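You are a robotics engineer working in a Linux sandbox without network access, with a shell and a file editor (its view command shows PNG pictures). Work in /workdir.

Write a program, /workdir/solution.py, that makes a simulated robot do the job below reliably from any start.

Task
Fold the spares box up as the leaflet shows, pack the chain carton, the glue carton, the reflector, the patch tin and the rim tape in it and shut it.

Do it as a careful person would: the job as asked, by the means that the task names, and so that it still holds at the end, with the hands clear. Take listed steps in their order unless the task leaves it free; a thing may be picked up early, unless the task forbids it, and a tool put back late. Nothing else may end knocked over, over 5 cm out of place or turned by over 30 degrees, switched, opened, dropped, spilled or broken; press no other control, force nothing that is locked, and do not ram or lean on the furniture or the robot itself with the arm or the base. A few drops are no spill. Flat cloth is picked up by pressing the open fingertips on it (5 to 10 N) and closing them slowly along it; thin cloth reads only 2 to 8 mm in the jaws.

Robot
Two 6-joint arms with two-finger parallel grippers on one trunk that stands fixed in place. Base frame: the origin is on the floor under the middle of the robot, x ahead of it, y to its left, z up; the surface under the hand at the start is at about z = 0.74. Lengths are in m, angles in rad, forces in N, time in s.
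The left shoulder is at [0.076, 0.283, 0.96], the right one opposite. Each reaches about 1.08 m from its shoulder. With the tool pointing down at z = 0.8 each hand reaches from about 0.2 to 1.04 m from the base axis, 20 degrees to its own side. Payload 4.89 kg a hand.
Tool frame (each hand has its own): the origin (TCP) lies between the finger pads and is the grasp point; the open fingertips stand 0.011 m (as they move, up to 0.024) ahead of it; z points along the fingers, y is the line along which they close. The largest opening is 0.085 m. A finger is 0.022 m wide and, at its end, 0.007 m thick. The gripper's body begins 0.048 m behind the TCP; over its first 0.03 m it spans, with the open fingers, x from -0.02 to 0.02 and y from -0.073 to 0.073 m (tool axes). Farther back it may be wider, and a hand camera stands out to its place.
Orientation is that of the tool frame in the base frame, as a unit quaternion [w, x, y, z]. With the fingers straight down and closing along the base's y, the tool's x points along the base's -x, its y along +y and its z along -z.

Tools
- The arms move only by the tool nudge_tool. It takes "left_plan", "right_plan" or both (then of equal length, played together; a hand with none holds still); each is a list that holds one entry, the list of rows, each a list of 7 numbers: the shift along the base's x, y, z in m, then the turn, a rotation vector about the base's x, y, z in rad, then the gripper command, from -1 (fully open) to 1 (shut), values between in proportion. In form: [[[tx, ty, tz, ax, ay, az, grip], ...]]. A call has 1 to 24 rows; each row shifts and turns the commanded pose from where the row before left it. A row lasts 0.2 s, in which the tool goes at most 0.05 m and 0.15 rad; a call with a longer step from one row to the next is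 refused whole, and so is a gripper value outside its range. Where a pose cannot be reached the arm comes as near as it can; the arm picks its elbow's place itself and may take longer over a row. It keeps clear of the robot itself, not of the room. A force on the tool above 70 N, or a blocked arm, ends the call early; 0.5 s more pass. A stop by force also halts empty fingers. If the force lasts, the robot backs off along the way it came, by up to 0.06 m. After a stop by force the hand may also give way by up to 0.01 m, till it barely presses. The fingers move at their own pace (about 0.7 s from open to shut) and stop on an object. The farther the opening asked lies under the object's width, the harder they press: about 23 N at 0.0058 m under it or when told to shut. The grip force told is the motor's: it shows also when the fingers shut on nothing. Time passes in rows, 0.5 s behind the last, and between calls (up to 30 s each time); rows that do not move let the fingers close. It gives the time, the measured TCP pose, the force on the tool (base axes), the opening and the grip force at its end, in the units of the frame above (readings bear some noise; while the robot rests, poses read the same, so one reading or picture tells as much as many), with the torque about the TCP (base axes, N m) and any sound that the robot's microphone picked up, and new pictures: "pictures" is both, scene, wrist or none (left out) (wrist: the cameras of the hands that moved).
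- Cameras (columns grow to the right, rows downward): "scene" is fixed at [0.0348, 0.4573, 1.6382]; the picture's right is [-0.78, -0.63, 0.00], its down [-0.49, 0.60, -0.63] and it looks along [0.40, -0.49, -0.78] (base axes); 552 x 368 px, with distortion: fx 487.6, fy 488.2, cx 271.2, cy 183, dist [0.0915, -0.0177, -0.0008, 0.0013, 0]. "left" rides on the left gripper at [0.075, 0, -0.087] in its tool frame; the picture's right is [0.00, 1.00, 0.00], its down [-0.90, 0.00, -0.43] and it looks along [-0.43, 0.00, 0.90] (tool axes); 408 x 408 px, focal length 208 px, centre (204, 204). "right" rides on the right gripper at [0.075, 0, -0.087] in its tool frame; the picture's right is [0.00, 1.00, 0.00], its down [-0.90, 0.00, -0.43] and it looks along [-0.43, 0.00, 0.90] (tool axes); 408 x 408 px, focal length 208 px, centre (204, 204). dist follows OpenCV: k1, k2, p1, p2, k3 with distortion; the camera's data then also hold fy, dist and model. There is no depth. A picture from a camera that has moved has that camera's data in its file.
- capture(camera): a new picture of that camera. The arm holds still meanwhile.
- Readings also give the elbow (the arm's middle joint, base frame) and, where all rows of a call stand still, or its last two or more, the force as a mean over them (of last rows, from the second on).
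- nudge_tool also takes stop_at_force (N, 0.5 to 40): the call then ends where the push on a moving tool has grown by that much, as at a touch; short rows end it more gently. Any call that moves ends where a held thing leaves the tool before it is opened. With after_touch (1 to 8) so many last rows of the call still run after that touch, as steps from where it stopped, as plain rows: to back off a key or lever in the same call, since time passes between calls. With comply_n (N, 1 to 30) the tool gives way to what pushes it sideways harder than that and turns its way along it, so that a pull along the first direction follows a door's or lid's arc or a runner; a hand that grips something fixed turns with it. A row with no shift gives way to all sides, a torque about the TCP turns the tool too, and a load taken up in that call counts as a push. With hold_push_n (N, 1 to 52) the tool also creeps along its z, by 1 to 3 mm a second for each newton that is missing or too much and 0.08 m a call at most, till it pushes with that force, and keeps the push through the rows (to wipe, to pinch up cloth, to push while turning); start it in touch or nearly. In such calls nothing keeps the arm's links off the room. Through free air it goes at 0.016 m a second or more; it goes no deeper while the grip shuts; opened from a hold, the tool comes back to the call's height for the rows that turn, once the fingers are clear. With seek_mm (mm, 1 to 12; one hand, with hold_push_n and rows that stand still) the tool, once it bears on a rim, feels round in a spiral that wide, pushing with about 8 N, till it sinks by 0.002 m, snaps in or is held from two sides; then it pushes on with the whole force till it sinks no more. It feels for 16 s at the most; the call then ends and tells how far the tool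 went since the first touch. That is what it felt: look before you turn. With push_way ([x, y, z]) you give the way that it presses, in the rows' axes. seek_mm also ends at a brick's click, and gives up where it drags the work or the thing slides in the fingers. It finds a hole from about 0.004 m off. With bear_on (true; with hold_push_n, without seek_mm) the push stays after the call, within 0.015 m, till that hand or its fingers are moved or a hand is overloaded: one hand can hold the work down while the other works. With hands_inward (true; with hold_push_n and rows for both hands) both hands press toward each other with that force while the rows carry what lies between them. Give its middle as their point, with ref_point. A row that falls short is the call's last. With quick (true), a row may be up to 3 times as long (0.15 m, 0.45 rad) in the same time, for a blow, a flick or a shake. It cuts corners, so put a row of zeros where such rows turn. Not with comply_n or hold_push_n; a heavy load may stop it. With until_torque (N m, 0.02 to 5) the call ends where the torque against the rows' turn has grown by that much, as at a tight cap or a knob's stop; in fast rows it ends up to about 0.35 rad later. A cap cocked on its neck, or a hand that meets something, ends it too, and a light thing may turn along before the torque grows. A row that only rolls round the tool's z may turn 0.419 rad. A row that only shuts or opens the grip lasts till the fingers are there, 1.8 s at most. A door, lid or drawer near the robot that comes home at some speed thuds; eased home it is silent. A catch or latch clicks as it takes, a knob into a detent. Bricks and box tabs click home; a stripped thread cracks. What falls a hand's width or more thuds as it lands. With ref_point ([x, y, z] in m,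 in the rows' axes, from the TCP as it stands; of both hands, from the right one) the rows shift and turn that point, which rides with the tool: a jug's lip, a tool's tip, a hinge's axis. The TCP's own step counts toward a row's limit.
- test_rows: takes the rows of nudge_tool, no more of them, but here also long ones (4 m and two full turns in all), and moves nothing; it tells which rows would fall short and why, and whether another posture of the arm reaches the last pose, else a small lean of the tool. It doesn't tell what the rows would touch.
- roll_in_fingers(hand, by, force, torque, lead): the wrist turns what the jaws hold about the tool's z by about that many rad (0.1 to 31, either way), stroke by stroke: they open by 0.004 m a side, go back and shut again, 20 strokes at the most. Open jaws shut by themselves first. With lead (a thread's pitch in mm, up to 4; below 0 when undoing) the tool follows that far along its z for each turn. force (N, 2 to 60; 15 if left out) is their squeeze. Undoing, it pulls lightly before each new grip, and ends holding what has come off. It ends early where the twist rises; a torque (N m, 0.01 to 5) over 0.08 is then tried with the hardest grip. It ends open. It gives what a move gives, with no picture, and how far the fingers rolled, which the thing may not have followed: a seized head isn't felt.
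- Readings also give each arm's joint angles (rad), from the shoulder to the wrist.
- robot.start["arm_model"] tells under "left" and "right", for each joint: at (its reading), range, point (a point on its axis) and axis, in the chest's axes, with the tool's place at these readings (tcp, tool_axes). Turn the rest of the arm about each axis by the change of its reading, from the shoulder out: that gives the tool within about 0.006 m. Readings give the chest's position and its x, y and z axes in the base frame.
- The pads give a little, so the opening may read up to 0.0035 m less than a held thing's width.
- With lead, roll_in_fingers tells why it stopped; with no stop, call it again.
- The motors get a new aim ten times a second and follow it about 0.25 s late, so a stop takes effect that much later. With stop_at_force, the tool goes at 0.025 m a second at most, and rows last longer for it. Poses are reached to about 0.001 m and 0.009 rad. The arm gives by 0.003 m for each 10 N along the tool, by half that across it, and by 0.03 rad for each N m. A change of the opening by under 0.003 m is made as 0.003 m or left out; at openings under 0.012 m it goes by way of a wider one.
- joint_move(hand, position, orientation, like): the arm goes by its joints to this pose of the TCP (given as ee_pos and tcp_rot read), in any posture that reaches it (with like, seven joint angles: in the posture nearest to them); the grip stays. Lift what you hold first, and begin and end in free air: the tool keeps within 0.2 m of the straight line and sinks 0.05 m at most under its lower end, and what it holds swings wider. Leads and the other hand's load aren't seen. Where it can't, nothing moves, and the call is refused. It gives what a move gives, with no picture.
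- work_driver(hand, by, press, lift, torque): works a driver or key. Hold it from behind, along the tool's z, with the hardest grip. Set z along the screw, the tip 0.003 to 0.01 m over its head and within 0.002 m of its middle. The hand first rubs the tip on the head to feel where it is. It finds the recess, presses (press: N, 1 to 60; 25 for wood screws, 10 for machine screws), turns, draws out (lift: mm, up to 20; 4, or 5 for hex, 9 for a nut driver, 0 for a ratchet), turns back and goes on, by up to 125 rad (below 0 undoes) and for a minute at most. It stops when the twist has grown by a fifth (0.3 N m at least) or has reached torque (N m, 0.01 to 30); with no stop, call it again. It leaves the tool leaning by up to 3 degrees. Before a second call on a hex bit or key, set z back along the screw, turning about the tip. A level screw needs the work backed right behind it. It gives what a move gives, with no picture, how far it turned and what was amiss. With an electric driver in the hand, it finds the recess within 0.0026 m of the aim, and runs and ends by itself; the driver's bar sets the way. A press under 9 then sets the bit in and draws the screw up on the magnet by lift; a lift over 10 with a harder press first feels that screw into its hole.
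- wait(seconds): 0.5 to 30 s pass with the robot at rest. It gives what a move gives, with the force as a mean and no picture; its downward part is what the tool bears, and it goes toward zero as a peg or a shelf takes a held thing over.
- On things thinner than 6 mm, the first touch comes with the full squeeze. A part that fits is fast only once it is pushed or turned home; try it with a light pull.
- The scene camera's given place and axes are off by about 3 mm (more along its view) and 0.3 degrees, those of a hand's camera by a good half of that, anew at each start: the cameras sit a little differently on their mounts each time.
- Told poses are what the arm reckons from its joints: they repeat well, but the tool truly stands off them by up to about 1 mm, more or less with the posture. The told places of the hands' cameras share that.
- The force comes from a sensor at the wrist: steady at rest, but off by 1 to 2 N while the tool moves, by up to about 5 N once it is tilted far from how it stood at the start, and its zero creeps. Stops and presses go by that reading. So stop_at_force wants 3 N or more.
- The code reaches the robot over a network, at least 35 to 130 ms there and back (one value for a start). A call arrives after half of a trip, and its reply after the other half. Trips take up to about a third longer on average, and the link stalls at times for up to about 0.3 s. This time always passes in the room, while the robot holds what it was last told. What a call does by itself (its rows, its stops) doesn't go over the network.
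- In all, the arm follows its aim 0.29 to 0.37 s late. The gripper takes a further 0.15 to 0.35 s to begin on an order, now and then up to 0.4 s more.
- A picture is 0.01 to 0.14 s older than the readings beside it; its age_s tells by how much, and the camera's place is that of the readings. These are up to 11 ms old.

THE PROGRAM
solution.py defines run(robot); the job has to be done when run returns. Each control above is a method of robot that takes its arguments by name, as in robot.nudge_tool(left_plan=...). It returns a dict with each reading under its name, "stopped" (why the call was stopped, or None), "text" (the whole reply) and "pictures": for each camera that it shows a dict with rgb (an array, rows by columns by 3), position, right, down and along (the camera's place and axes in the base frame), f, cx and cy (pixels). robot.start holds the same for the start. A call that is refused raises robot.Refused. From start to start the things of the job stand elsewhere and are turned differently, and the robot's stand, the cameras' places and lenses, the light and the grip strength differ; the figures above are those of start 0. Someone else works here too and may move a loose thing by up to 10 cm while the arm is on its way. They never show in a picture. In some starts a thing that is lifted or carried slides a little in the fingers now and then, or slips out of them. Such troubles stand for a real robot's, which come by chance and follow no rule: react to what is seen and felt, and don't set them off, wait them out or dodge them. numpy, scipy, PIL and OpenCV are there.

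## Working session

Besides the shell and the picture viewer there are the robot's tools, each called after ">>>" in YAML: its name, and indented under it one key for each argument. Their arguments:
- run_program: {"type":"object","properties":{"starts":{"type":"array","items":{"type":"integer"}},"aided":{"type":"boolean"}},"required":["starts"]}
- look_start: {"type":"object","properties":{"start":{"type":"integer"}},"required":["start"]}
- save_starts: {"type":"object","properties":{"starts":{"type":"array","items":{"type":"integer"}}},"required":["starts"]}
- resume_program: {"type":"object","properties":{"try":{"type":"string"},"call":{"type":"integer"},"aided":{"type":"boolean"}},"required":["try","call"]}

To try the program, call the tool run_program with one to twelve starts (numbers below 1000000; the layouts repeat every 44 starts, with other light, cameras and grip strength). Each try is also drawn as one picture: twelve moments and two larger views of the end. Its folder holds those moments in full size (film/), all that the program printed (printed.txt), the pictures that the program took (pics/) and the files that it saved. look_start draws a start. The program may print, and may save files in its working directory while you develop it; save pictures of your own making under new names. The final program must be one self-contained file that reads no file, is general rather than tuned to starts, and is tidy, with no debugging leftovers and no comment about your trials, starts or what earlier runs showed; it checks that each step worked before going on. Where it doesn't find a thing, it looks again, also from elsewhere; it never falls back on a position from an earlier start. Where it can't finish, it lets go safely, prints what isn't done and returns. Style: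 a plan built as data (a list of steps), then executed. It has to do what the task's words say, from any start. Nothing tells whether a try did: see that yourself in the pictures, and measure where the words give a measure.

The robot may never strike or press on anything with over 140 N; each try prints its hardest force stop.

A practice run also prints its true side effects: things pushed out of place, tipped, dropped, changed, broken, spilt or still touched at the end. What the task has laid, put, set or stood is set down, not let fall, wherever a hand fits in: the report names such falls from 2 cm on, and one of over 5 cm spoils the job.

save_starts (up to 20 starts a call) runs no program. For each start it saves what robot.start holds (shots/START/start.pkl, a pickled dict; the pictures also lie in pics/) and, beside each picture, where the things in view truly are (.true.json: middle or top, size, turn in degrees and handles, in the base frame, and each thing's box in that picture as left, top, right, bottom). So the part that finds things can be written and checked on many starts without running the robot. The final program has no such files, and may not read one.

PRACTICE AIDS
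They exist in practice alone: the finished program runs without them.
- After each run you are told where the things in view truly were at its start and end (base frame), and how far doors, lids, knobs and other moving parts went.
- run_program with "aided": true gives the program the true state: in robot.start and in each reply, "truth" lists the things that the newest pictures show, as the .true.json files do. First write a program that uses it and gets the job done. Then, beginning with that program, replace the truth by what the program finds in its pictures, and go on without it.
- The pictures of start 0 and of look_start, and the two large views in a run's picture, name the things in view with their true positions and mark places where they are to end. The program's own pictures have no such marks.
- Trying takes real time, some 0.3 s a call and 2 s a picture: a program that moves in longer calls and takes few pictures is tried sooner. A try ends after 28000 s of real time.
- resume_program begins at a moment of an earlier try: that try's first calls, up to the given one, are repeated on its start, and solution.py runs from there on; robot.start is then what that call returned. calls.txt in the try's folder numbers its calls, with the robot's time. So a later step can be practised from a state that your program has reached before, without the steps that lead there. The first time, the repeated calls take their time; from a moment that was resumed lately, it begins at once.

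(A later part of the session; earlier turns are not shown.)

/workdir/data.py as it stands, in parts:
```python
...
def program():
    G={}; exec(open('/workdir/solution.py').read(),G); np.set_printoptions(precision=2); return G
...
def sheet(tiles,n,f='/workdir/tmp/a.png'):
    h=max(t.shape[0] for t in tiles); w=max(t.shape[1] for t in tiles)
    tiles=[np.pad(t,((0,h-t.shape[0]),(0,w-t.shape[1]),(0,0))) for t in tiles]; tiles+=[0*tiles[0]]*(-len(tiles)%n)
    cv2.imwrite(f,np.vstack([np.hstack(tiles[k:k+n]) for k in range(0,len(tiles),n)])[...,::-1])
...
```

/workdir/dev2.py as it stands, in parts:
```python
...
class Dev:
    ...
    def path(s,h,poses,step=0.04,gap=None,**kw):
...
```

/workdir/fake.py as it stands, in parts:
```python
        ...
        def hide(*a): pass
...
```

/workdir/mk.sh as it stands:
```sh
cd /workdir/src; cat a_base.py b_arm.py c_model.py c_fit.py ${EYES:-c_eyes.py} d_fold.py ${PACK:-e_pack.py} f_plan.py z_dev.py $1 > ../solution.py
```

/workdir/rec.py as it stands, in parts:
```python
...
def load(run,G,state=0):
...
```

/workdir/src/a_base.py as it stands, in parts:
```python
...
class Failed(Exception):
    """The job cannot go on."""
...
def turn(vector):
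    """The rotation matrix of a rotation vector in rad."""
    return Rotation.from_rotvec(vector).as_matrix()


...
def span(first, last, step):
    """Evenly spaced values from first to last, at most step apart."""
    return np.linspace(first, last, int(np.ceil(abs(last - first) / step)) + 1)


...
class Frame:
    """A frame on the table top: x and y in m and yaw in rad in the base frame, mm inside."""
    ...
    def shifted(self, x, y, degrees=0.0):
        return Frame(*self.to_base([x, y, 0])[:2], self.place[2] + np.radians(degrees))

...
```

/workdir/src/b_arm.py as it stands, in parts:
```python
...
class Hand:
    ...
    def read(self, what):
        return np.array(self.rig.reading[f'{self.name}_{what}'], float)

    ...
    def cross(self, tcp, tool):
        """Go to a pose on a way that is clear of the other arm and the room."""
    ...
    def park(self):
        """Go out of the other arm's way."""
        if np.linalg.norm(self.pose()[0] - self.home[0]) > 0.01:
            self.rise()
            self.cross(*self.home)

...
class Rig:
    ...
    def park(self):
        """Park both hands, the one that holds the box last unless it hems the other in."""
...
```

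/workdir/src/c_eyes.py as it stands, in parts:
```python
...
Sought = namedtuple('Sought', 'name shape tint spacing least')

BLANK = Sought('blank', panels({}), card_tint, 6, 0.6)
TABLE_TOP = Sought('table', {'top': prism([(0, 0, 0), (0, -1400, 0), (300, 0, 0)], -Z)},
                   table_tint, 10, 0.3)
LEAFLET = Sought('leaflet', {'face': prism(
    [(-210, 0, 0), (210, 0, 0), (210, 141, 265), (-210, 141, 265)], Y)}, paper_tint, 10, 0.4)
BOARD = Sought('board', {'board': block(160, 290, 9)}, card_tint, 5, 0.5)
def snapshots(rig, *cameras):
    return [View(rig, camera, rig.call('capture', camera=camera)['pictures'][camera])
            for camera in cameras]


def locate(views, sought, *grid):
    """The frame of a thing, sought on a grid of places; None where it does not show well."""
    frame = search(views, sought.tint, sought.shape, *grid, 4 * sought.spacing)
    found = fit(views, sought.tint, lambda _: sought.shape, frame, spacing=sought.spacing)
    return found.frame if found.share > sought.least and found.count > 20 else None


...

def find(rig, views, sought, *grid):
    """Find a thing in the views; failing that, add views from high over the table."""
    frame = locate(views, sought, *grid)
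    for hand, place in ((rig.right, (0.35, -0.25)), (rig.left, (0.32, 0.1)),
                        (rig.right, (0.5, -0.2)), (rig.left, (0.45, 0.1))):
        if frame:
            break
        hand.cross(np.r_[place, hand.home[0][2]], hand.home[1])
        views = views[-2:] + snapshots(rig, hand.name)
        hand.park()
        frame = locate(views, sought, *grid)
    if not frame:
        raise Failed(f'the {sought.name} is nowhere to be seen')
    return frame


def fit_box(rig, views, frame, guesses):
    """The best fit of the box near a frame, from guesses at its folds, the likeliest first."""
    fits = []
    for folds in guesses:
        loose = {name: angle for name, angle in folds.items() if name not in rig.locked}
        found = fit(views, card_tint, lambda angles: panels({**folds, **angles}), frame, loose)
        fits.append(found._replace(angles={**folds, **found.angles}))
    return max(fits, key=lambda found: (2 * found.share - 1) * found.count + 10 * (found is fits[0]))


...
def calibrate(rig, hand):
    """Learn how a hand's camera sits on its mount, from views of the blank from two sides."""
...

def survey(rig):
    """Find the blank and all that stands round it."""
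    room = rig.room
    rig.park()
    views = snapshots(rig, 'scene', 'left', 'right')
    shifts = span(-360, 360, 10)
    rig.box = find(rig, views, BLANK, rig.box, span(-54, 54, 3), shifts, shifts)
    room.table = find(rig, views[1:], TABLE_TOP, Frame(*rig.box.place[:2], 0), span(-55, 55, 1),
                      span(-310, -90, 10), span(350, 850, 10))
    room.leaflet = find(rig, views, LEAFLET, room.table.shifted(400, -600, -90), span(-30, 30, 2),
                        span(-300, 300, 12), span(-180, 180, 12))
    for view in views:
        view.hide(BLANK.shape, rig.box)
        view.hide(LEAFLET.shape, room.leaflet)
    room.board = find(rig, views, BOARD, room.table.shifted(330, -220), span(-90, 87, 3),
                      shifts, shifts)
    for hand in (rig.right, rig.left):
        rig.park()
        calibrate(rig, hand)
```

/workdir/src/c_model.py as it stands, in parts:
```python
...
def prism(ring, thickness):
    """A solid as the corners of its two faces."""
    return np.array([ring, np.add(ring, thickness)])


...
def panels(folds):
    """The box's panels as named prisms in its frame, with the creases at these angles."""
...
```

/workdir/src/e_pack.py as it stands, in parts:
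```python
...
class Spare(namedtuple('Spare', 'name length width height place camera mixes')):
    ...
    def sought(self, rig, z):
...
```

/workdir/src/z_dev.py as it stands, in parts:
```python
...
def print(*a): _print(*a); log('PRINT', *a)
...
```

```bash
cd /workdir && cat src/f_plan.py src/z_dev.py; cat rec.py tmp/x1.py
```

```text
# ---------------------------------------------------------------- who does what, and where

Setup = namedtuple('Setup', 'spare hand way pin')


@lru_cache
def pin_spots(step):
    """The leaning fingers that can hold the box for a step without touching its card."""
    spots = [Spot(np.array([x, y, 9.0]), -0.8 * heading(lean) - Z, -heading(lean))
             for (x, y), lean in product(step.pins, range(0, 360, 30))]
    box = Frame(0, 0, 0)
    card = np.c_[box.to_base(step.card[:, :3]), step.card[:, 3]]
    free = clearance(grippers(*poses_for(spots, box), 0), card) > 4
    return [spot for spot, is_free in zip(spots, free) if is_free]


def setups(rig, step, box, pins=None):
    """The ways to do a step with the box in that place, each with its mm to spare."""
    for hand in (rig.right, rig.left):
        candidates = pin_spots(step) if step.pins and pins is None else (pins or {}).get(hand.other)
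        holder = None
        for way in step.ways() if step.suits(rig, hand) else ():
            spots = step.spots(*way)
            spots += [raised(spots[end], step.headroom) for end in (0, -1)]
            arm, spare = hand.fits(spots, box)
            spare, helping = spare.min(), step.helper_spots(*way)
            if spare < 0 or not hand.arm.rolls_freely(*poses_for(spots[:-2], box)):
                continue
            if helping:
                helper, room = hand.other.fits(helping[0], box)
                meanwhile = hand.fits(helping[1], box)[0]
                spare = min(spare, room.min(), clearance(helper, meanwhile).min() - Hand.APART)
            if spare > 0 and not step.pins:
                yield Setup(spare, hand, way, None)
            elif spare > 0 and candidates:
                holder = holder or [hand.other.fits([raised(pin, z) for pin in candidates], box)
                                    for z in (9, step.headroom)]
                (down, room), (up, room_up) = holder
                usable = [i for i, pin in enumerate(candidates)
                          if min(room[i], room_up[i]) > 0 and step.allows(hand, pin.tip[:2], *way)]
                if not usable:
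                    continue
                room = np.minimum(room[usable], clearance(down[usable], arm) - Hand.APART)
                if helping:
                    room = np.minimum(room, clearance(up[usable], meanwhile) - Hand.APART)
                if room.max() > 0:
                    yield Setup(min(spare, room.max()), hand, way, candidates[usable[room.argmax()]])


def best_setup(rig, step):
    """The roomiest way to do a step now; a hand that already holds the box stays if it can."""
    held = {hand: [hand.pin] for hand in rig.hands if hand.pin is not None and step.pins and any(
        np.allclose(np.r_[hand.pin.tip, hand.pin.along], np.r_[pin.tip, pin.along])
        for pin in pin_spots(step))}
    options = [setup for setup in setups(rig, step, rig.box, held) if setup.spare > 4]
    return max(options or setups(rig, step, rig.box), key=lambda setup: min(setup.spare, 25),
               default=None)


def hold(rig, hand, pin):
    """Pin the box to the table; the other hand looks on in case the box has moved."""
    rig.park()
    for _ in range(3):
        hand.travel(raised(pin, rig.headroom))
        if has_moved(rig, hand.other):
            return False
        hand.move(raised(pin, 75))
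        height = hand.touch(raised(pin, 0), guard=5, step=3)
        if height is not None and height < 16:
            rig.wait(0.5)
            hand.pin, hand.unloaded = pin, hand.force()
            hand.bear()
            hand.bear()
            if pin.tip[1] > BACK + WALL:
                rig.folds.update({'back wall': 0, 'lid': 0})
            return not has_moved(rig, hand.other, stay=True)
    raise Failed('the box cannot be held down')


def side_grips(rig):
    """Grips on the top of a side wall that stands."""
    return [upright(sign * (SIDE + 1.5), 0, 32, camera, 30)
            for name, sign in (('near side', 1), ('far side', -1)) for camera in (Y, -Y)
            if rig.folds.get(name, 0) > 80]


def choose_place(rig, steps):
    """A place near by where as many as may be of the next steps can be done, and a grip."""
    moves = sorted(product(span(-90, 75, 15), span(-175, 200, 25), span(-40, 40, 8)),
                   key=lambda move: np.hypot(move[0], 0.6 * move[1]) + 1.5 * abs(move[2]))
    outline = footprint(rig.folds)
    order, best = list(steps), (0, None)

    def room_at(box):
        return rig.room.clearance(np.c_[box.to_base(outline), np.zeros(len(outline))])

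    def support(box):
        """By how many mm the floor and the lid's middle lie well within the table's edge."""
        points = [[SIDE, FRONT, 0], [SIDE, BACK, 0], [50, 230, 0], [10, 360, 0]]
        return rig.room.table.to_local(box.to_base(points))[:, 0].min() - 10

    def possible(step, box):
        return any(setup.spare > 4 for setup in setups(rig, step, box))

    for move in moves:
        box = rig.box.shifted(*move)
        if support(box) < min(0, support(rig.box)) or room_at(box) < 6 or min(
                room_at(rig.box.toward(box, t)) for t in (0.3, 0.6)) < min(4, room_at(rig.box)):
            continue
        lacking = next((step for step in order if not possible(step, box)), None)
        if lacking:
            order.sort(key=lambda step: step is not lacking)
            if steps.index(lacking) <= best[0]:
                continue
        count = next((i for i, step in enumerate(steps) if lacking and not possible(step, box)),
                     len(steps))
        grips = [(min(hand.fits([grip, raised(grip, 110)], place)[1].min()
                      for place in (rig.box, box)), hand, grip)
                 for hand in rig.hands for grip in side_grips(rig)]
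        spare, hand, grip = max(grips, key=lambda option: option[0], default=(0, None, None))
        if count > best[0] and spare > 0:
            best = count, (box, hand, grip)
            if not lacking:
                break
    if not best[1]:
        raise Failed('there is no room for the hands at the box')
    return best[1]


def slide(rig, box, hand, grip):
    """Take the box by a side wall and slide it to a new place."""
    rig.park()
    if has_moved(rig, hand):
        return
    hand.travel(raised(grip, 70))
    if not hand.move(grip, step=5, guard=6) and 1.5 < hand.grip(0) < 6:
        poses = [poses_for([grip._replace(gap=0)], rig.box.toward(box, t))
                 for t in np.linspace(0, 1, 12)]
        hand.follow(*map(np.concatenate, zip(*poses)), step=8)
        rig.box = box
    hand.grip(30)
    look(rig, hand)


def prepare(rig, todo):
    """Get the box and the holding hand ready for the next step; return it and its setup."""
    for _ in range(8):
        for step in todo:
            setup = step.number == todo[0].number and best_setup(rig, step)
            if setup:
                break
        else:
            stage = [step for step in todo if (step.number < 7) == (todo[0].number < 7)]
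            slide(rig, *choose_place(rig, stage))
            continue
        holder = setup.hand.other
        if setup.pin is None:
            (rig if holder.pin else holder).park()
            return step, setup
        if setup.pin is holder.pin or hold(rig, holder, setup.pin):
            return step, setup
    raise Failed('the box does not stay where it is needed')


# ---------------------------------------------------------------- the job

PLAN = [
    FoldUp(2, 'near side', [(SIDE, y) for y in (0, 35, -35)], X, 53.5, top=163, seconds=8),
    FoldUp(2, 'far side', [(-SIDE, y) for y in (0, 35, -35)], -X, 53.5, top=163, seconds=8),
    FoldEar('far', 'back'),
    FoldEar('far', 'front'),
    FoldEar('near', 'back'),
    FoldEar('near', 'front'),
    CurlFront(),
    LockFront(),
    RaiseBack(),
    *(Pack(7.1 + index / 10, spare) for index, spare in enumerate(SPARES)),
    FoldUp(8, 'far wing', [(-WING, y) for y in (250, 215, 280)], -X, 46, top=160, seconds=4),
    FoldUp(8, 'near wing', [(WING, y) for y in (250, 215, 280)], X, 46, top=160, seconds=4),
    FoldUp(8, 'flap', [(x, BACK + WALL + LID) for x in (0, -35, 35)], Y, 44.8, top=125, seconds=4,
           rest=70),
    LiftLid(),
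    ShutLid(),
]


def carry_out(rig, todo):
    """Do the steps and strike each off once it is checked; try a missed one again."""
    misses = Counter()
    while todo:
        step = todo[0]
        try:
            step, setup = prepare(rig, todo)
            step.do(rig, setup.hand, *setup.way)
            step.check(rig, setup.hand)
            todo.remove(step)
        except Missed as miss:
            misses[step] += 1
            if misses[step] > 4:
                raise
            print(f'Trying again, as {miss}.')
            rig.let_go()


def run(robot):
    rig, todo = Rig(robot), list(PLAN)
    try:
        survey(rig)
        find_spares(rig, rig.left, sorted(SPARES, key=lambda spare: -spare.width), rig.room.board)
        carry_out(rig, todo)
        print('The box is folded, packed and shut.')
    except Failed as failure:
        rig.let_go()
        print(f'Stopped, as {failure}. Not done:', '; '.join(step.title for step in todo))


# ================================================================ dev overlay
import json, pickle, traceback, time as _time
_LOG = open('log.txt', 'w'); _KEPT = []; _STATES = []; _ERR = []; _calls = [0]; _step = ['survey']; _seen = {}; _T = {}; _RIG = []
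np.set_printoptions(precision=1, suppress=True, linewidth=200)
def log(*a): _LOG.write(' '.join(str(x) for x in a) + '\n'); _LOG.flush()
_print = print
def print(*a): _print(*a); log('PRINT', *a)
PIV = {'left side': (-101.4, 0), 'right side': (101.4, 0), 'back wall': (0, 91.5), 'front wall': (0, -91.5)}
def frame_from(T):
    b = T['spares box']; c = np.array(b['centre'][:2]); yaw = np.radians(b['yaw']); pv = dict(PIV)
    if all(abs(T.get(n, {'now': 9})['now']) < 3 for n in ('back wall', 'lid')): pv.update({'lid': (0, 144.7), 'lid flap': (0, 317.9), 'left lid wing': (-96.8, 231.4), 'right lid wing': (96.8, 231.4)})
    a = np.array([(0, 0)] + [pv[n] for n in pv if n in T]) / 1000; w = np.array([c] + [T[n]['pivot'][:2] for n in pv if n in T])
    z = (((w - w.mean(0)) @ [1, 1j]) * np.conj((a - a.mean(0)) @ [1, 1j])).sum() + 0.003 * np.exp(1j * yaw); y = np.angle(z) % (2 * np.pi)
    return Frame(*(w.mean(0) - turn(y * Z)[:2, :2] @ a.mean(0)), y)
def short(n): return ''.join(w[0] for w in n.replace('left', 'far').replace('right', 'near').replace('lid wing', 'wing').replace('lid flap', 'flap').replace('far wing', 'far W').replace('near wing', 'near W').split())
def angles(T):
    out = []
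    for n, t in T.items():
        if 'now' in t and abs(t['now'] - _seen.get(short(n), 0)) > 2.5: out.append(f"{short(n)}={t['now']:.0f}"); _seen[short(n)] = t['now']
    return ' '.join(out)
_call = Rig.call
def _logged(self, control, **a):
    r = _call(self, control, **a); _calls[0] += 1
    if control == 'capture':
        T = {t['name'].replace('spares box ', ''): t for t in r.get('truth', []) or []}
        _T.clear(); _T.update(T)
        _KEPT.append(dict(step=_step[0], call=_calls[0], hand=a['camera'], T=T, folds=dict(self.folds), locked=set(self.locked), est=self.box.place.tolist(), reading={k: v for k, v in self.reading.items() if k not in ('pictures', 'truth', 'arm_model')}))
    for l in r['text'].splitlines():
        if l.startswith('heard') or 'out of reach' in l: log('   !', _calls[0], l[:120])
    if r['stopped'] and ('stop_at_force' not in a or 'left the tool' in r['stopped']): log('   ! stop', _calls[0], r['stopped'][:110])
    return r
Rig.call = _logged
def _err(f, b, period=360): return np.r_[b.to_local(f.origin)[:2], (np.degrees(f.place[2] - b.place[2]) + period / 2) % period - period / 2]
_look = look
def look(rig, hand, stay=False, guesses=None):
    c = _calls[0]; n = len(_KEPT); r = _look(rig, hand, stay, guesses); T = next((k['T'] for k in _KEPT[n:][::-1] if 'spares box' in k['T']), None)
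    e = _err(r.frame, frame_from(T)) if T else np.zeros(3); _ERR.append([*e, r.share]); a = angles(T) if T else ''
    odd = np.abs(e[:2]).max() > 2.5 or r.share < 0.75 or len(_KEPT) > n + 1
    if guesses:
        names = [s for s in PLAN if s.title == _step[0]][0].folds
        log('  seen', ' '.join(f'{short(k)}={r.angles[k]:.0f}' for k in names if k in r.angles and r.angles[k] > 0), '| true', a)
    elif a: log('  true', a)
    if odd: log('  ?look', hand.name[0], _calls[0], e, f'{r.share:.2f}/{r.count} pics {len(_KEPT) - n}')
    return r
_fit = fit; _last = [None]
def fit(*a, **k): _last[0] = _fit(*a, **k); return _last[0]
_locate = locate
def locate(views, sought, *grid):
    r = _locate(views, sought, *grid); f = _last[0]
    if not r or sought.name in ('blank', 'table', 'leaflet', 'board'): log('  locate', _calls[0], sought.name, 'ok' if r else 'NO', f'{f.share:.2f}/{f.count}', (f.frame.place * [1000, 1000, 180 / np.pi]).round())
    return r
_sight = sight
def sight(rig, view, spare, near, reach):
    r = _sight(rig, view, spare, near, reach); t = _T.get(spare.name)
    if r and t:
        e = _err(rig.spares[spare.name], Frame(*t['centre'][:2], np.radians(t['yaw'])), 1e-3 if spare.is_round else 180)
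        if reach < 50 or np.abs(e).max() > 4: log('  sight', _calls[0], spare.name, e, f'{_last[0].share:.2f}')
    return r
_lower = Pack.lower
def lower(self, hand, spot):
    r = _lower(self, hand, spot); log('  set', round(hand.opening(), 1), round(hand.tip()[2], 1)); return r
Pack.lower = lower
_slide = slide
def slide(rig, box, hand, grip):
    log('  slide', hand.name[0], rig.box.to_local(box.origin).round(0)[:2], round(np.degrees(box.place[2] - rig.box.place[2]))); _slide(rig, box, hand, grip)
_catch = Crease.catch
def catch(self, hand, force, lift):
    r = _catch(self, hand, force, lift)
    if not r or force != 17: log('  catch', _calls[0], force, lift, r and np.round(r[:2], 1))
    return r
Crease.catch = catch
def brief(setup):
    p = setup.pin
    return f'{setup.hand.name[0]} sp{setup.spare:.0f}' + (f' pin{p.tip[:2].astype(int)}/{np.degrees(np.arctan2(-p.along[1], -p.along[0])):.0f}' if p else '')
def snap(rig, todo, tag):
    fr = lambda f: f and f.place.tolist()
    _STATES.append(dict(tag=tag, call=_calls[0], todo=[s.title for s in todo], box=fr(rig.box), table=fr(rig.room.table), leaflet=fr(rig.room.leaflet), board=fr(rig.room.board),
        folds={k: float(v) for k, v in rig.folds.items()}, locked=list(rig.locked), headroom=rig.headroom, model=_MODEL[0], spares={k: fr(v) for k, v in rig.spares.items()}, mounts={k: v.tolist() for k, v in rig.mounts.items()},
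        hands=[dict(gap=h.gap, pin=h.pin and [np.asarray(v).tolist() for v in h.pin], unloaded=None if h.unloaded is None else h.unloaded.tolist()) for h in rig.hands]))
def restore(rig, S):
    _calls[0] = S['call']; rig.box, rig.room.table, rig.room.leaflet, rig.room.board = (S[k] and Frame(*S[k]) for k in ('box', 'table', 'leaflet', 'board'))
    rig.folds, rig.headroom, rig.locked = dict(S['folds']), S['headroom'], set(S['locked']); rig.spares = {k: Frame(*v) for k, v in S['spares'].items()}; rig.mounts = {k: np.array(v) for k, v in S['mounts'].items()}
    for h, d in zip(rig.hands, S['hands']):
        h.gap = d['gap']; h.unloaded = d['unloaded'] and np.array(d['unloaded']); h.pin = d['pin'] and Spot(*map(np.array, d['pin'][:3]), d['pin'][3])
_prepare = prepare
def prepare(rig, todo):
    _step[0] = todo[0].title; c0 = _calls[0]; snap(rig, todo, 'pre ' + todo[0].title)
    if todo[0].number > globals().get('LAST', 99): raise Failed('LAST')
    step, setup = _prepare(rig, todo); _step[0] = step.title; snap(rig, todo, 'do ' + step.title)
    log('>', step.title.replace('fold the ', ''), brief(setup), 'calls', c0, _calls[0]); return step, setup
_MODEL = [None]; _run = run; _Rig = Rig.__init__
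def _init(self, robot): _Rig(self, robot); _RIG.append(self)
Rig.__init__ = _init
def run(robot):
    global PLAN
    if 'STATE' in globals(): robot.start.setdefault('arm_model', STATE['model'])
    _MODEL[0] = json.loads(json.dumps(robot.start['arm_model'], default=lambda a: np.asarray(a).tolist()))
    try:
        if 'STATE' in globals():
            rig = Rig(robot); restore(rig, STATE); todo = [s for s in PLAN if s.title in STATE['todo']]
            try: carry_out(rig, resume(rig, todo) if 'resume' in globals() else todo); print('The box is done.')
            except Failed as e: rig.let_go(); print('Stopped', e)
        else: _run(robot)
    except Exception: log(traceback.format_exc()[-700:])
    rig = _RIG[0]; snap(rig, [], 'end'); E = np.array(_ERR or [[0] * 4])
    log('END t', round(rig.reading['time']), 'calls', _calls[0], 'look mean', E[:, :3].mean(0), 'sd', E[:, :3].std(0), ' '.join(f'{k}={v:.0f}' for k, v in _seen.items()))
    pickle.dump(_KEPT, open('kept.pkl', 'wb')); json.dump(_STATES, open('states.json', 'w'))
"""views of a run from its pics/ and kept.pkl"""
import sys,json,time; sys.path.insert(0,'/workdir')
from data import *
from vis import loadpic,truth
def load(run,G,state=0):
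    d=f'/workdir/runs/{run}/'; K=pickle.load(open(d+'kept.pkl','rb')); S=json.load(open(d+'states.json')); files=sorted(glob.glob(d+'pics/*.png'),key=lambda f:int(os.path.basename(f).split('_')[0]))
    files=[f for f in files if not os.path.basename(f).startswith('000')]
    for k,f in zip(K,files): assert k['hand'] in f,(k['hand'],f); k['file']=f
    def view(k,mounts=None):
        class R: start=dict(k['reading'],arm_model=S[0]['model'])
        R.start.setdefault('chest position',[0,0,0.96]); rig=G['Rig'](R)
        if mounts: rig.mounts={c:np.array(m) for c,m in mounts.items()}
        pic=loadpic(k['file']); v=G['View'](rig,k['hand'],pic); v.rgb=pic['rgb']; return v
    return K,S,view
import sys; sys.path.insert(0,'/workdir')
from rec import *
G=program(); globals().update({k:G[k] for k in 'Frame fit search card_tint panels span Y X Z prism table_tint paper_tint LEAFLET BOARD BLANK'.split()})
def one(s):
    K,S,view=load(f'048_start{s}',G); V=[view(k) for k in K[:3]]; T=truth(s%44); b=G['frame_from']({k.replace('spares box ',''):v for k,v in T.items()})
    top=lambda a:{'top':prism([(0,0,0),(0,-a['l'],0),(a['d'],-a['l'],0),(a['d'],0,0)],-Z)}; A=dict(l=1260,d=780); t=time.time()
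    f=search(V[1:],table_tint,top(A),Frame(*b.place[:2],0),span(-55,55,1),span(-310,-90,10),span(350,850,10),40)
    r=fit(V[1:],table_tint,lambda a:top(A),f,spacing=10); r2=fit(V[1:],table_tint,top,f,A,spacing=10)
    o=f"{s} T{(r.frame.place*[1e3,1e3,57.3]).round()} {r.share:.2f}/{r.count} {r2.angles['l']:.0f},{r2.angles['d']:.0f} box{r.frame.to_local(b.origin)[:2].round()}"; tb=r.frame
    f=search(V,paper_tint,LEAFLET.shape,tb.shifted(400,-600,-90),span(-30,30,2),span(-300,300,12),span(-180,180,12),40); r=fit(V,paper_tint,lambda a:LEAFLET.shape,f,spacing=10); lf=r.frame
    o+=f" L{tb.to_local(lf.origin)[:2].round()} {r.share:.2f}/{r.count}"
    if 'box leaflet' in T: o+=f" e{(lf.to_local(T['box leaflet']['centre'])[:2]-[0,96.5]).round()}"
    for v in V: v.hide(BLANK.shape,b); v.hide(LEAFLET.shape,lf)
    pts=tb.to_base(list(G['product'](span(20,760,20),span(-1240,-20,20),[0])))
    def bt(v):
        t=card_tint(v); return np.maximum(t,np.nanmedian(G['sample'](t,v.project(pts)))+0.03)
    sh=span(-300,300,10); f=search(V,bt,BOARD.shape,tb.shifted(330,-220),span(-90,87,3),sh,sh,20); r=fit(V,bt,lambda a:BOARD.shape,f,spacing=5)
    o+=f" B{tb.to_local(r.frame.origin)[:2].round()} {r.share:.2f}/{r.count}"
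    TT={**T,**K[0]['T'],**K[1]['T']}
    if 'spares board' in TT: o+=f" e{r.frame.to_local(TT['spares board']['centre'])[:2].round()}"
    return o.replace('. ',' ').replace('.]',']'),tb.place.tolist()
if __name__=='__main__':
    from multiprocessing import Pool
    ids=[46,53,54,60,66,67,69,70,74,77,82,83]; tabs=pickle.load(open('/workdir/tmp/tables.pkl','rb'))
    with Pool(2) as p:
        for s,(o,t) in zip(ids,p.map(one,ids)): print(' '.join(o.split())); tabs[s%44]=t
    pickle.dump(tabs,open('/workdir/tmp/tables.pkl','wb'))
```

```bash
cd /workdir && cat data.py vis.py fk.sh lg.sh; cat fake.py; time python3 tmp/x1.py; for s in 54 69 83; do echo == $s; cat runs/048_start$s/log.txt; done
```

```text
"""kept pictures with true box frame and true folds"""
import pickle, glob, os, sys, numpy as np, cv2
sys.path.insert(0,'/workdir'); os.chdir('/workdir/tmp')
np.set_printoptions(precision=2, suppress=True, linewidth=200)
def program():
    G={}; exec(open('/workdir/solution.py').read(),G); np.set_printoptions(precision=2); return G
def myname(n): return n.replace('left','far').replace('right','near').replace('lid wing','wing').replace('lid flap','flap')
def kept(run,G):
    K=pickle.load(open(f'/workdir/runs/{run}/kept.pkl','rb')); true={}; box=None
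    for k in K:
        T=k['T']; true.update({myname(n):t['now'] for n,t in T.items() if 'now' in t}); k['true']=dict(true); k['run']=run
        k['fresh']='spares box' in T
        if k['fresh']: box=G['frame_from'](T)
        k['box']=box
    return K
def sheet(tiles,n,f='/workdir/tmp/a.png'):
    h=max(t.shape[0] for t in tiles); w=max(t.shape[1] for t in tiles)
    tiles=[np.pad(t,((0,h-t.shape[0]),(0,w-t.shape[1]),(0,0))) for t in tiles]; tiles+=[0*tiles[0]]*(-len(tiles)%n)
    cv2.imwrite(f,np.vstack([np.hstack(tiles[k:k+n]) for k in range(0,len(tiles),n)])[...,::-1])
_M={}
def view_of(G,k,mounts=None):
    import json
    if k['run'] not in _M: _M[k['run']]=json.load(open(f"/workdir/runs/{k['run']}/states.json"))[0]['model']
    class R: start=dict(k['reading'],arm_model=_M[k['run']])
    R.start.setdefault('chest position',[0,0,0.96]); rig=G['Rig'](R)
    if mounts: rig.mounts=mounts
    return G['View'](rig,k['hand'],k['pic'])
def draw(G,v,rgb,shape,frame,col=(0,255,0),im=None):
    if im is None:
        im=np.uint8(np.nan_to_num(np.exp(v.logs)-6,nan=0).clip(0,255)); im[np.isnan(v.logs[...,0])]=rgb[np.isnan(v.logs[...,0])]//2+np.uint8([0,0,70])
    sh,out,_=G['outline'](shape,frame.to_local(v.eye),6)
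    for u,w in v.project(frame.to_base(sh@G['corners_of'](shape))).round().astype(int):
        if 0<=u<im.shape[1] and 0<=w<im.shape[0]: im[w,u]=col
    return im
import numpy as np, cv2, pickle, json
def project(cam,P):
    P=np.asarray(P,float); d=P-np.array(cam['position'])
    x=d@np.array(cam['right']); y=d@np.array(cam['down']); z=d@np.array(cam['along'])
    zz=np.where(z>1e-3,z,np.nan); x=x/zz; y=y/zz
    if cam.get('dist') is not None:
        k1,k2,p1,p2,k3=cam['dist']; r2=x*x+y*y; r2=np.where(r2>1.2,np.nan,r2); g=1+r2*(k1+r2*(k2+r2*k3))
        x,y=x*g+2*p1*x*y+p2*(r2+2*x*x),y*g+p1*(r2+2*y*y)+2*p2*x*y
    return np.stack([cam['cx']+cam['f']*x,cam['cy']+cam.get('fy',cam['f'])*y],-1)
def ortho(cam,origin,ex,ey,nx,ny):
    i,j=np.meshgrid(np.arange(nx),np.arange(ny))
    P=np.array(origin)+i[...,None]*np.array(ex)+j[...,None]*np.array(ey)
    uv=np.nan_to_num(project(cam,P)-0.5,nan=-10).astype(np.float32)
    return cv2.remap(np.asarray(cam['rgb']),uv[...,0],uv[...,1],cv2.INTER_LINEAR)
def start(i): return pickle.load(open(f'/workdir/shots/{i}/start.pkl','rb'))
def truth(i):
    T={}
    for c in ['scene','left','right']:
        for t in json.load(open(f'/workdir/shots/{i}/pics/000_{c}.true.json'))['things']: T[t['name']]=t
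    return T
def loadpic(f):
    from PIL import Image
    c=json.load(open(f.replace('.png','.json'))); c['rgb']=np.array(Image.open(f).convert('RGB')); return c
OMP_NUM_THREADS=1 python3 fake.py $@ | sed 's/fold the //g; s/the \(left\|right\) hand/\1/g; s/  */ /g' | cut -c1-220
R=$(ls -d runs/* | tail -1); echo $R; cat $R/log.txt | sed "s/(array.*//; s/'//g; s/  */ /g; s/\[ /[/g" | sed "$1"
"""kinematic dry run of solution.py over layouts, checked with the iterative model"""
import traceback, sys, os, time, numpy as np
os.chdir('/workdir/tmp'); sys.path.insert(0,'/workdir')
from vis import start, truth
import kin
from scipy.spatial.transform import Rotation as Rot
GUESS={15:{'spares board':([0.58,0.30],0)},30:{'spares board':([0.55,0.38],0)},18:{'box leaflet':([0.86,-0.12],-90)},40:{'box leaflet':([0.86,-0.2],-90)},19:{'box leaflet':([0.99,0.07],-46)},35:{'box leaflet':([1.0,0.09],-46)}}
def dry(i):
    G={}; exec(open('/workdir/solution.py').read(),G); L=[]; G['log']=lambda *a:L.append(' '.join(map(str,a))) if 'slide' in a[0] or VERB else None
    S=start(i); T=truth(i); worst=[999,999]
    for n,(c,y) in GUESS.get(i,{}).items(): T.setdefault(n,dict(name=n,centre=c,yaw=y))
    class R:
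        Refused=KeyError
        def __init__(s):
            s.start=dict(S); s.start['truth']=list(T.values()); s.r={k:v for k,v in S.items() if k!='pictures'}
            s.A={h:kin.Arm(S,h) for h in('left','right')}
            s.q={h:s.A[h].q0.copy() for h in s.A}; s.P={h:s.A[h].fk(s.q[h]) for h in s.A}; s.g={h:85 for h in s.A}; s.n=0; s.put()
            s.start.update(s.r)
        def put(s):
            for h in s.A:
                p,M=s.P[h]; x,y,z,w=Rot.from_matrix(M).as_quat(); s.r[h+'_ee_pos']=p; s.r[h+'_tcp_rot']=[w,x,y,z]; s.r[h+'_finger_gap']=s.g[h]/1000
            s.r['text']=''; s.r['stopped']=None; return dict(s.r)
        def wait(s,**k): return s.put()
        def capture(s,**k): return s.put()
        def nudge_tool(s,left_plan=None,right_plan=None,**k):
            h,o=('left','right') if left_plan else ('right','left'); s.n+=1
            oth=s.A[o].spheres(s.q[o],s.g[o]/1000); rows=(left_plan or right_plan)[0]
            for j,row in enumerate(rows):
                p,M=s.P[h]; s.P[h]=(p+row[:3],Rot.from_rotvec(row[3:6]).as_matrix()@M); s.g[h]=(1-row[6])*42.5
                if j%3 and j<len(rows)-1: continue
                q=s.A[h].ik(*s.P[h],s.q[h])
                if q is None: raise G['Failed'](f'{h} IK q={s.q[h].round(2)}')
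                s.q[h]=q; sp=s.A[h].spheres(q,s.g[h]/1000); c=1000*kin.clear(sp,oth); d=G['_RIG'][0].room.clearance(np.vstack(sp[1:]),False)
                if c<worst[0]: worst[0]=c; where[0]=G['_step'][0]+' '+h[0]+' '+'>'.join(f.name for f in traceback.extract_stack() if f.filename=='<string>' and f.name not in('play','follow','_logged','call'))
                if d<worst[1]: worst[1]=d; where[1]=G['_step'][0]
            return s.put()
    where=['','']; Frame=G['Frame']; Fit=G['Fit']; A={k.replace('spares box ',''):v for k,v in T.items()}; box0=G['frame_from'](A)
    def locate(views,sought,*grid):
        if sought.name=='blank': return box0
        if sought.name=='table': return Frame(*TABLES[i])
        if sought.name=='board': t=T['spares board']; return Frame(*t['centre'][:2],np.radians(t['yaw']))
        t=T['box leaflet']; a=np.radians(t['yaw']); f=Frame(*t['centre'][:2],a)
        if f.to_local(box0.origin)[1]>0: f=Frame(*t['centre'][:2],a+np.pi)
        return f.shifted(0,-96.5)
    ON={'glue carton':(4,42,-4),'reflector':(-42,-22,5),'rim tape':(-30,-100,0),'chain carton':(0,112,3),'patch tin':(45,-40,10)}
    def sight(rig,view,spare,near,reach): rig.spares[spare.name]=rig.room.board.shifted(*ON[spare.name]); return True
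    def touch(s,spot,guard=4,step=1):
        if guard==6: s.move(spot); return None
        z=8.6 if guard==5 else 0 if spot.tip[2]<0 else 7; s.move(G['raised'](spot,z)); return z
    def catch(c,hand,force,lift):
        hand.travel(c.outside(0)); hand.move(c.spot(c.width-5,0)); return 3,0,-20*c.out
    class V:
        def hide(*a): pass
    H=G['Hand']; grip0=H.grip
    def grip(s,gap): grip0(s,gap); s.rig.clicks=2; return max(gap,3)
    G.update(locate=locate,sight=sight,snapshots=lambda rig,*c:[V() for _ in c],fit=lambda v,t,sh,frame,angles=None,**k:Fit(frame,angles or {},1,200),look=G['_look'],check_pinch=lambda *a:None,print=lambda *a:L.append(' '.join(a)) if 'folded, packed' not in a[0] else 0)
    H.touch=touch; H.force=lambda s:np.zeros(3); G['Crease'].catch=catch; H.grip=grip; H.bear=lambda *a:None; G['Pack'].check_held=lambda *a:None
    H.opening=lambda s:max(9,1000*float(s.read('finger_gap')))
    r=R(); t0=time.time(); roles=['']; tight=[99]; prep=G['_prepare']
    def prepare(rg,todo):
        G['_step'][0]='pre '+todo[0].title; k=len(L); step,setup=prep(rg,todo); G['_step'][0]=step.title; roles[0]+='|'*(len(L)>k)+setup.hand.name[0]; tight[0]=min(tight[0],setup.spare)
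        if VERB: L.append(step.title+' '+G['brief'](setup))
        return step,setup
    G['prepare']=prepare; G['_run'](r)
    if 'Stopped' in ''.join(L): L[-1]=L[-1].split('. Not done')[0]+' @'+G['_step'][0]
    return f"{i} {roles[0]} n{r.n} {time.time()-t0:.0f}s sp{tight[0]:.0f} arm {worst[0]:.0f}{'@'+where[0] if worst[0]<8 else ''} room {worst[1]:.0f}{'@'+where[1] if worst[1]<2 else ''} "+('\n' if VERB else ';').join(L).replace('  slide ','').replace('.]',']').replace('. ',' ')
import pickle
TABLES=pickle.load(open('/workdir/tmp/tables.pkl','rb'))
VERB='-v' in sys.argv
if __name__=='__main__':
    from multiprocessing import Pool
    ids=[int(a) for a in sys.argv[1:] if a!='-v'] or range(44)
    with Pool(os.cpu_count()) as p:
        for l in p.imap(dry,ids): print(l,flush=True)
46 T[335 415 0] 0.34/175 1265,780 box[ 191 -654] L[ 426 -634] 0.80/117 e[ -1 -23] B[ 345 -240] 0.61/138 e[-2 3]
53 T[272 456 1] 0.46/181 1268,780 box[ 145 -502] L[ 411 -647] 0.78/106 e[-2 8] B[311 -1] 0.29/167 e[ 12 -175]
54 T[194 372 0] 0.47/195 1275,780 box[ 202 -574] L[ 396 -648] 0.56/261 e[-3 0] B[ 331 -257] 0.72/308 e[4 4]
60 T[243 469 0] 0.54/184 1273,780 box[ 190 -648] L[ 393 -634] 0.73/187 e[-1 -0] B[ 285 -289] 0.63/257 e[-0 -0]
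66 T[195 506 -0] 0.52/195 1272,780 box[ 225 -607] L[ 414 -513] 0.82/158 e[-8 -3] B[ 210 -195] 0.41/357 e[-6 7]
67 T[338 417 -0] 0.35/177 1273,780 box[ 170 -638] L[ 385 -638] 0.59/219 e[ -3 -10] B[ 353 -251] 0.69/157 e[-3 8]
69 T[243 414 0] 0.56/187 1268,780 box[ 167 -649] L[ 415 -628] 0.39/97 e[-17 -5] B[ 342 -196] 0.84/134 e[-1 3]
70 T[244 508 -0] 0.42/194 1272,780 box[ 216 -643] L[ 388 -535] 0.96/42 e[89 -1] B[ 335 -277] 0.83/138 e[-3 2]
74 T[288 509 0] 0.49/187 1264,780 box[ 167 -503] L[ 387 -442] 0.56/63 e[137 -3] B[ 355 -191] 0.78/165
77 T[273 307 1] 0.40/189 1274,780 box[ 162 -571] L[ 409 -651] 0.94/131 e[ 2 -5] B[ 323 -162] 0.45/226 e[ 61 -64]
82 T[197 504 -0] 0.51/190 1273,780 box[ 159 -619] L[ 394 -566] 0.61/122 e[-2 -3] B[ 139 -206] 0.63/250 e[-3 0]
83 T[295 470 -0] 0.43/179 1274,780 box[ 220 -579] L[ 184 -368] 0.25/130 e[288 217] B[ 308 -253] 0.85/41 e[ 2 -12]
== 54
  locate 5 blank ok 0.81/510 [ 396. -203.  169.]
  locate 5 table ok 0.32/255 [194. 371.   0.]
  locate 5 leaflet ok 0.56/261 [ 591. -275.  -87.]
  locate 5 board ok 0.75/308 [524. 116.  55.]
PRINT Stopped, as LAST. Not done: fold the near side up; fold the far side up; fold the far back ear in; fold the far front ear in; fold the near back ear in; fold the near front ear in; fold the front wall up; fold the wall top over and the inner wall down; fold the back wall up; pack the chain carton; pack the glue carton; pack the reflector; pack the patch tin; pack the rim tape; fold the far wing up; fold the near wing up; fold the flap up; lift the lid; shut the lid
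END t 58 calls 25 look mean [0. 0. 0.] sd [0. 0. 0.] 
== 69
  locate 5 blank ok 0.90/371 [ 412. -239.  167.]
  locate 5 table ok 0.33/279 [243. 416.   0.]
  locate 5 leaflet NO 0.36/94 [ 660. -212.  -83.]
  locate 8 leaflet ok 0.78/64 [ 656. -210.  -85.]
  locate 8 board ok 1.00/133 [585. 217.  19.]
PRINT Stopped, as LAST. Not done: fold the near side up; fold the far side up; fold the far back ear in; fold the far front ear in; fold the near back ear in; fold the near front ear in; fold the front wall up; fold the wall top over and the inner wall down; fold the back wall up; pack the chain carton; pack the glue carton; pack the reflector; pack the patch tin; pack the rim tape; fold the far wing up; fold the near wing up; fold the flap up; lift the lid; shut the lid
END t 64 calls 28 look mean [0. 0. 0.] sd [0. 0. 0.] 
== 83
  locate 5 blank ok 0.95/184 [ 514. -109.  182.]
  locate 5 table NO 0.24/278 [295. 470.  -0.]
  locate 8 table NO 0.25/450 [294. 469.  -0.]
  locate 11 table NO 0.27/487 [293. 562.  -0.]
  locate 14 table ok 0.31/496 [289. 561.   0.]
  locate 14 leaflet NO 0.20/134 [479.  99. -87.]
  locate 17 leaflet ok 1.00/42 [ 712. -180.  -88.]
  locate 17 board ok 0.78/175 [618. 218.  88.]
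PRINT Stopped, as LAST. Not done: fold the near side up; fold the far side up; fold the far back ear in; fold the far front ear in; fold the near back ear in; fold the near front ear in; fold the front wall up; fold the wall top over and the inner wall down; fold the back wall up; pack the chain carton; pack the glue carton; pack the reflector; pack the patch tin; pack the rim tape; fold the far wing up; fold the near wing up; fold the flap up; lift the lid; shut the lid
END t 94 calls 37 look mean [0. 0. 0.] sd [0. 0. 0.] 
real	0m26.037s
user	0m49.675s
sys	0m0.163s
```

```bash
cd /workdir && ls runs/048_start83/pics | grep png; python3 - <<'E'
import sys; sys.path.insert(0,'/workdir')
from rec import *
G=program()
K,S,view=load('048_start83',G)
tiles=[]
for k in K[:8]:
    v=view(k); im=v.rgb.copy(); im[np.isnan(v.logs[...,0])]//=2
    tiles.append(cv2.resize(im,None,fx=0.8,fy=0.8))
sheet(tiles,4)
E
```

```text
000_left.png
000_right.png
000_scene.png
004_scene.png
005_left.png
006_right.png
009_right.png
013_left.png
017_right.png
021_right.png
026_right.png
031_right.png
039_left.png
044_left.png
048_left.png
```

View /workdir/tmp/a.png

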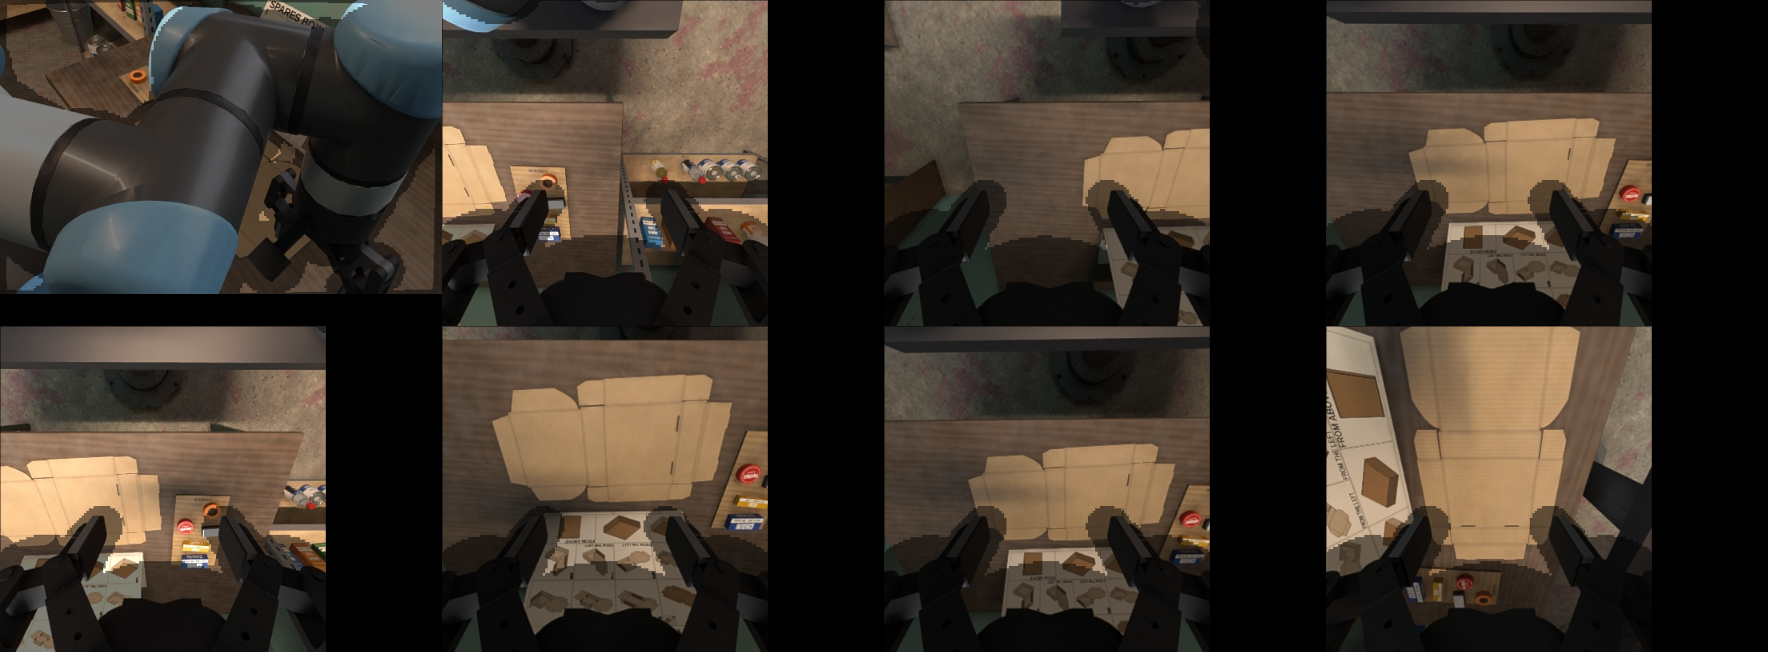

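```bash
cd /workdir && python3 - <<'E'
import re
p='src/c_eyes.py'; s=open(p).read()
s=s.replace("""BLANK = Sought('blank', panels({}), card_tint, 6, 0.6)
TABLE_TOP = Sought('table', {'top': prism([(0, 0, 0), (0, -1400, 0), (300, 0, 0)], -Z)},
                   table_tint, 10, 0.3)
""","""BLANK = Sought('blank', panels({}), card_tint, 6, 0.45)
TABLE_TOP = Sought('table', {'top': prism(
    [(0, 0, 0), (0, -1272, 0), (780, -1272, 0), (780, 0, 0)], -Z)}, table_tint, 10, 0.25)
""")
a=s.index('def find(rig'); b=s.index('def fit_box')
s=s[:a]+'''def overview(rig, hand, x, y, lean):
    """A view from high over the table, with the hand leaning forward by so many rad."""
    hand.cross(np.array([x, y, hand.home[0][2]]), turn(-lean * Y) @ hand.home[1])
    view, = snapshots(rig, hand.name)
    hand.park()
    return view


def find(rig, views, sought, *grid):
    """Find a thing in the views; failing that, in views from other places."""
    frame = locate(views, sought, *grid)
    for hand, x, y in ((rig.right, 0.55, -0.15), (rig.left, 0.4, 0.05), (rig.right, 0.35, -0.4)):
        if not frame:
            views = [views[-1], overview(rig, hand, x, y, 0.3)]
            frame = locate(views, sought, *grid)
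    if not frame:
        raise Failed(f'the {sought.name} is nowhere to be seen')
    return frame


'''+s[b:]
a=s.index('def survey(rig)')
s=s[:a]+'''def survey(rig):
    """Find the blank and all that stands round it."""
    room = rig.room
    rig.park()
    views = snapshots(rig, 'left', 'right')
    views += [overview(rig, rig.right, 0.42, -0.2, 0.45), overview(rig, rig.left, 0.38, 0.15, 0.3)]
    shifts = span(-360, 360, 10)
    rig.box = find(rig, views, BLANK, rig.box, span(-54, 54, 3), shifts, shifts)
    room.table = find(rig, views, TABLE_TOP, Frame(*rig.box.place[:2], 0), span(-55, 55, 1),
                      span(-310, -90, 10), span(350, 850, 10))
    room.leaflet = find(rig, views, LEAFLET, room.table.shifted(400, -600, -90), span(-30, 30, 2),
                        span(-240, 240, 12), span(-120, 120, 12))
    for view in views:
        view.hide(BLANK.shape, rig.box)
        view.hide(LEAFLET.shape, room.leaflet)
    room.board = find(rig, views, BOARD, room.table.shifted(300, -230), span(-90, 87, 3),
                      span(-240, 240, 10), span(-160, 160, 10))
    for hand in (rig.right, rig.left):
        rig.park()
        calibrate(rig, hand)

'''
open(p,'w').write(s)
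E
echo "LAST = 0" > tmp/last0.py; sh mk.sh /workdir/tmp/last0.py; python3 -c "
import pickle,numpy as np
T=pickle.load(open('/workdir/tmp/tables.pkl','rb')); print({k:np.round(T[k],2).tolist() for k in (19,35,38)})"; sh fk.sh 19 35 38 0
```

```text
{19: [0.23, 0.12, 0.77], 35: [0.23, 0.11, 0.79], 38: [0.2, 0.5, -0.0]}
19 r|rrlrll|l|rrrrrrrrrrr n425 11s sp6 arm 26 room 17 r [ 45 -50] 16;r [ 0 25] 0;r [ -45 -100] -24
35 lllrl|rll|rrrrrrrrrrr n387 7s sp6 arm 20 room 12 r [30 25] 0;r [ -45 -100] -24
38 l|rlrllllrrrl n269 16s sp8 arm 24 room 13 l [-45 -0] 0;Stopped, as there is no room for the hands at the box @pre pack the patch tin
0 l|llll|rllrrrrrrlr|rrr n419 12s sp4 arm 16 room 8 l [ 30 -75] 0;l [-0 50] 0;l [-30 -75] 8
```

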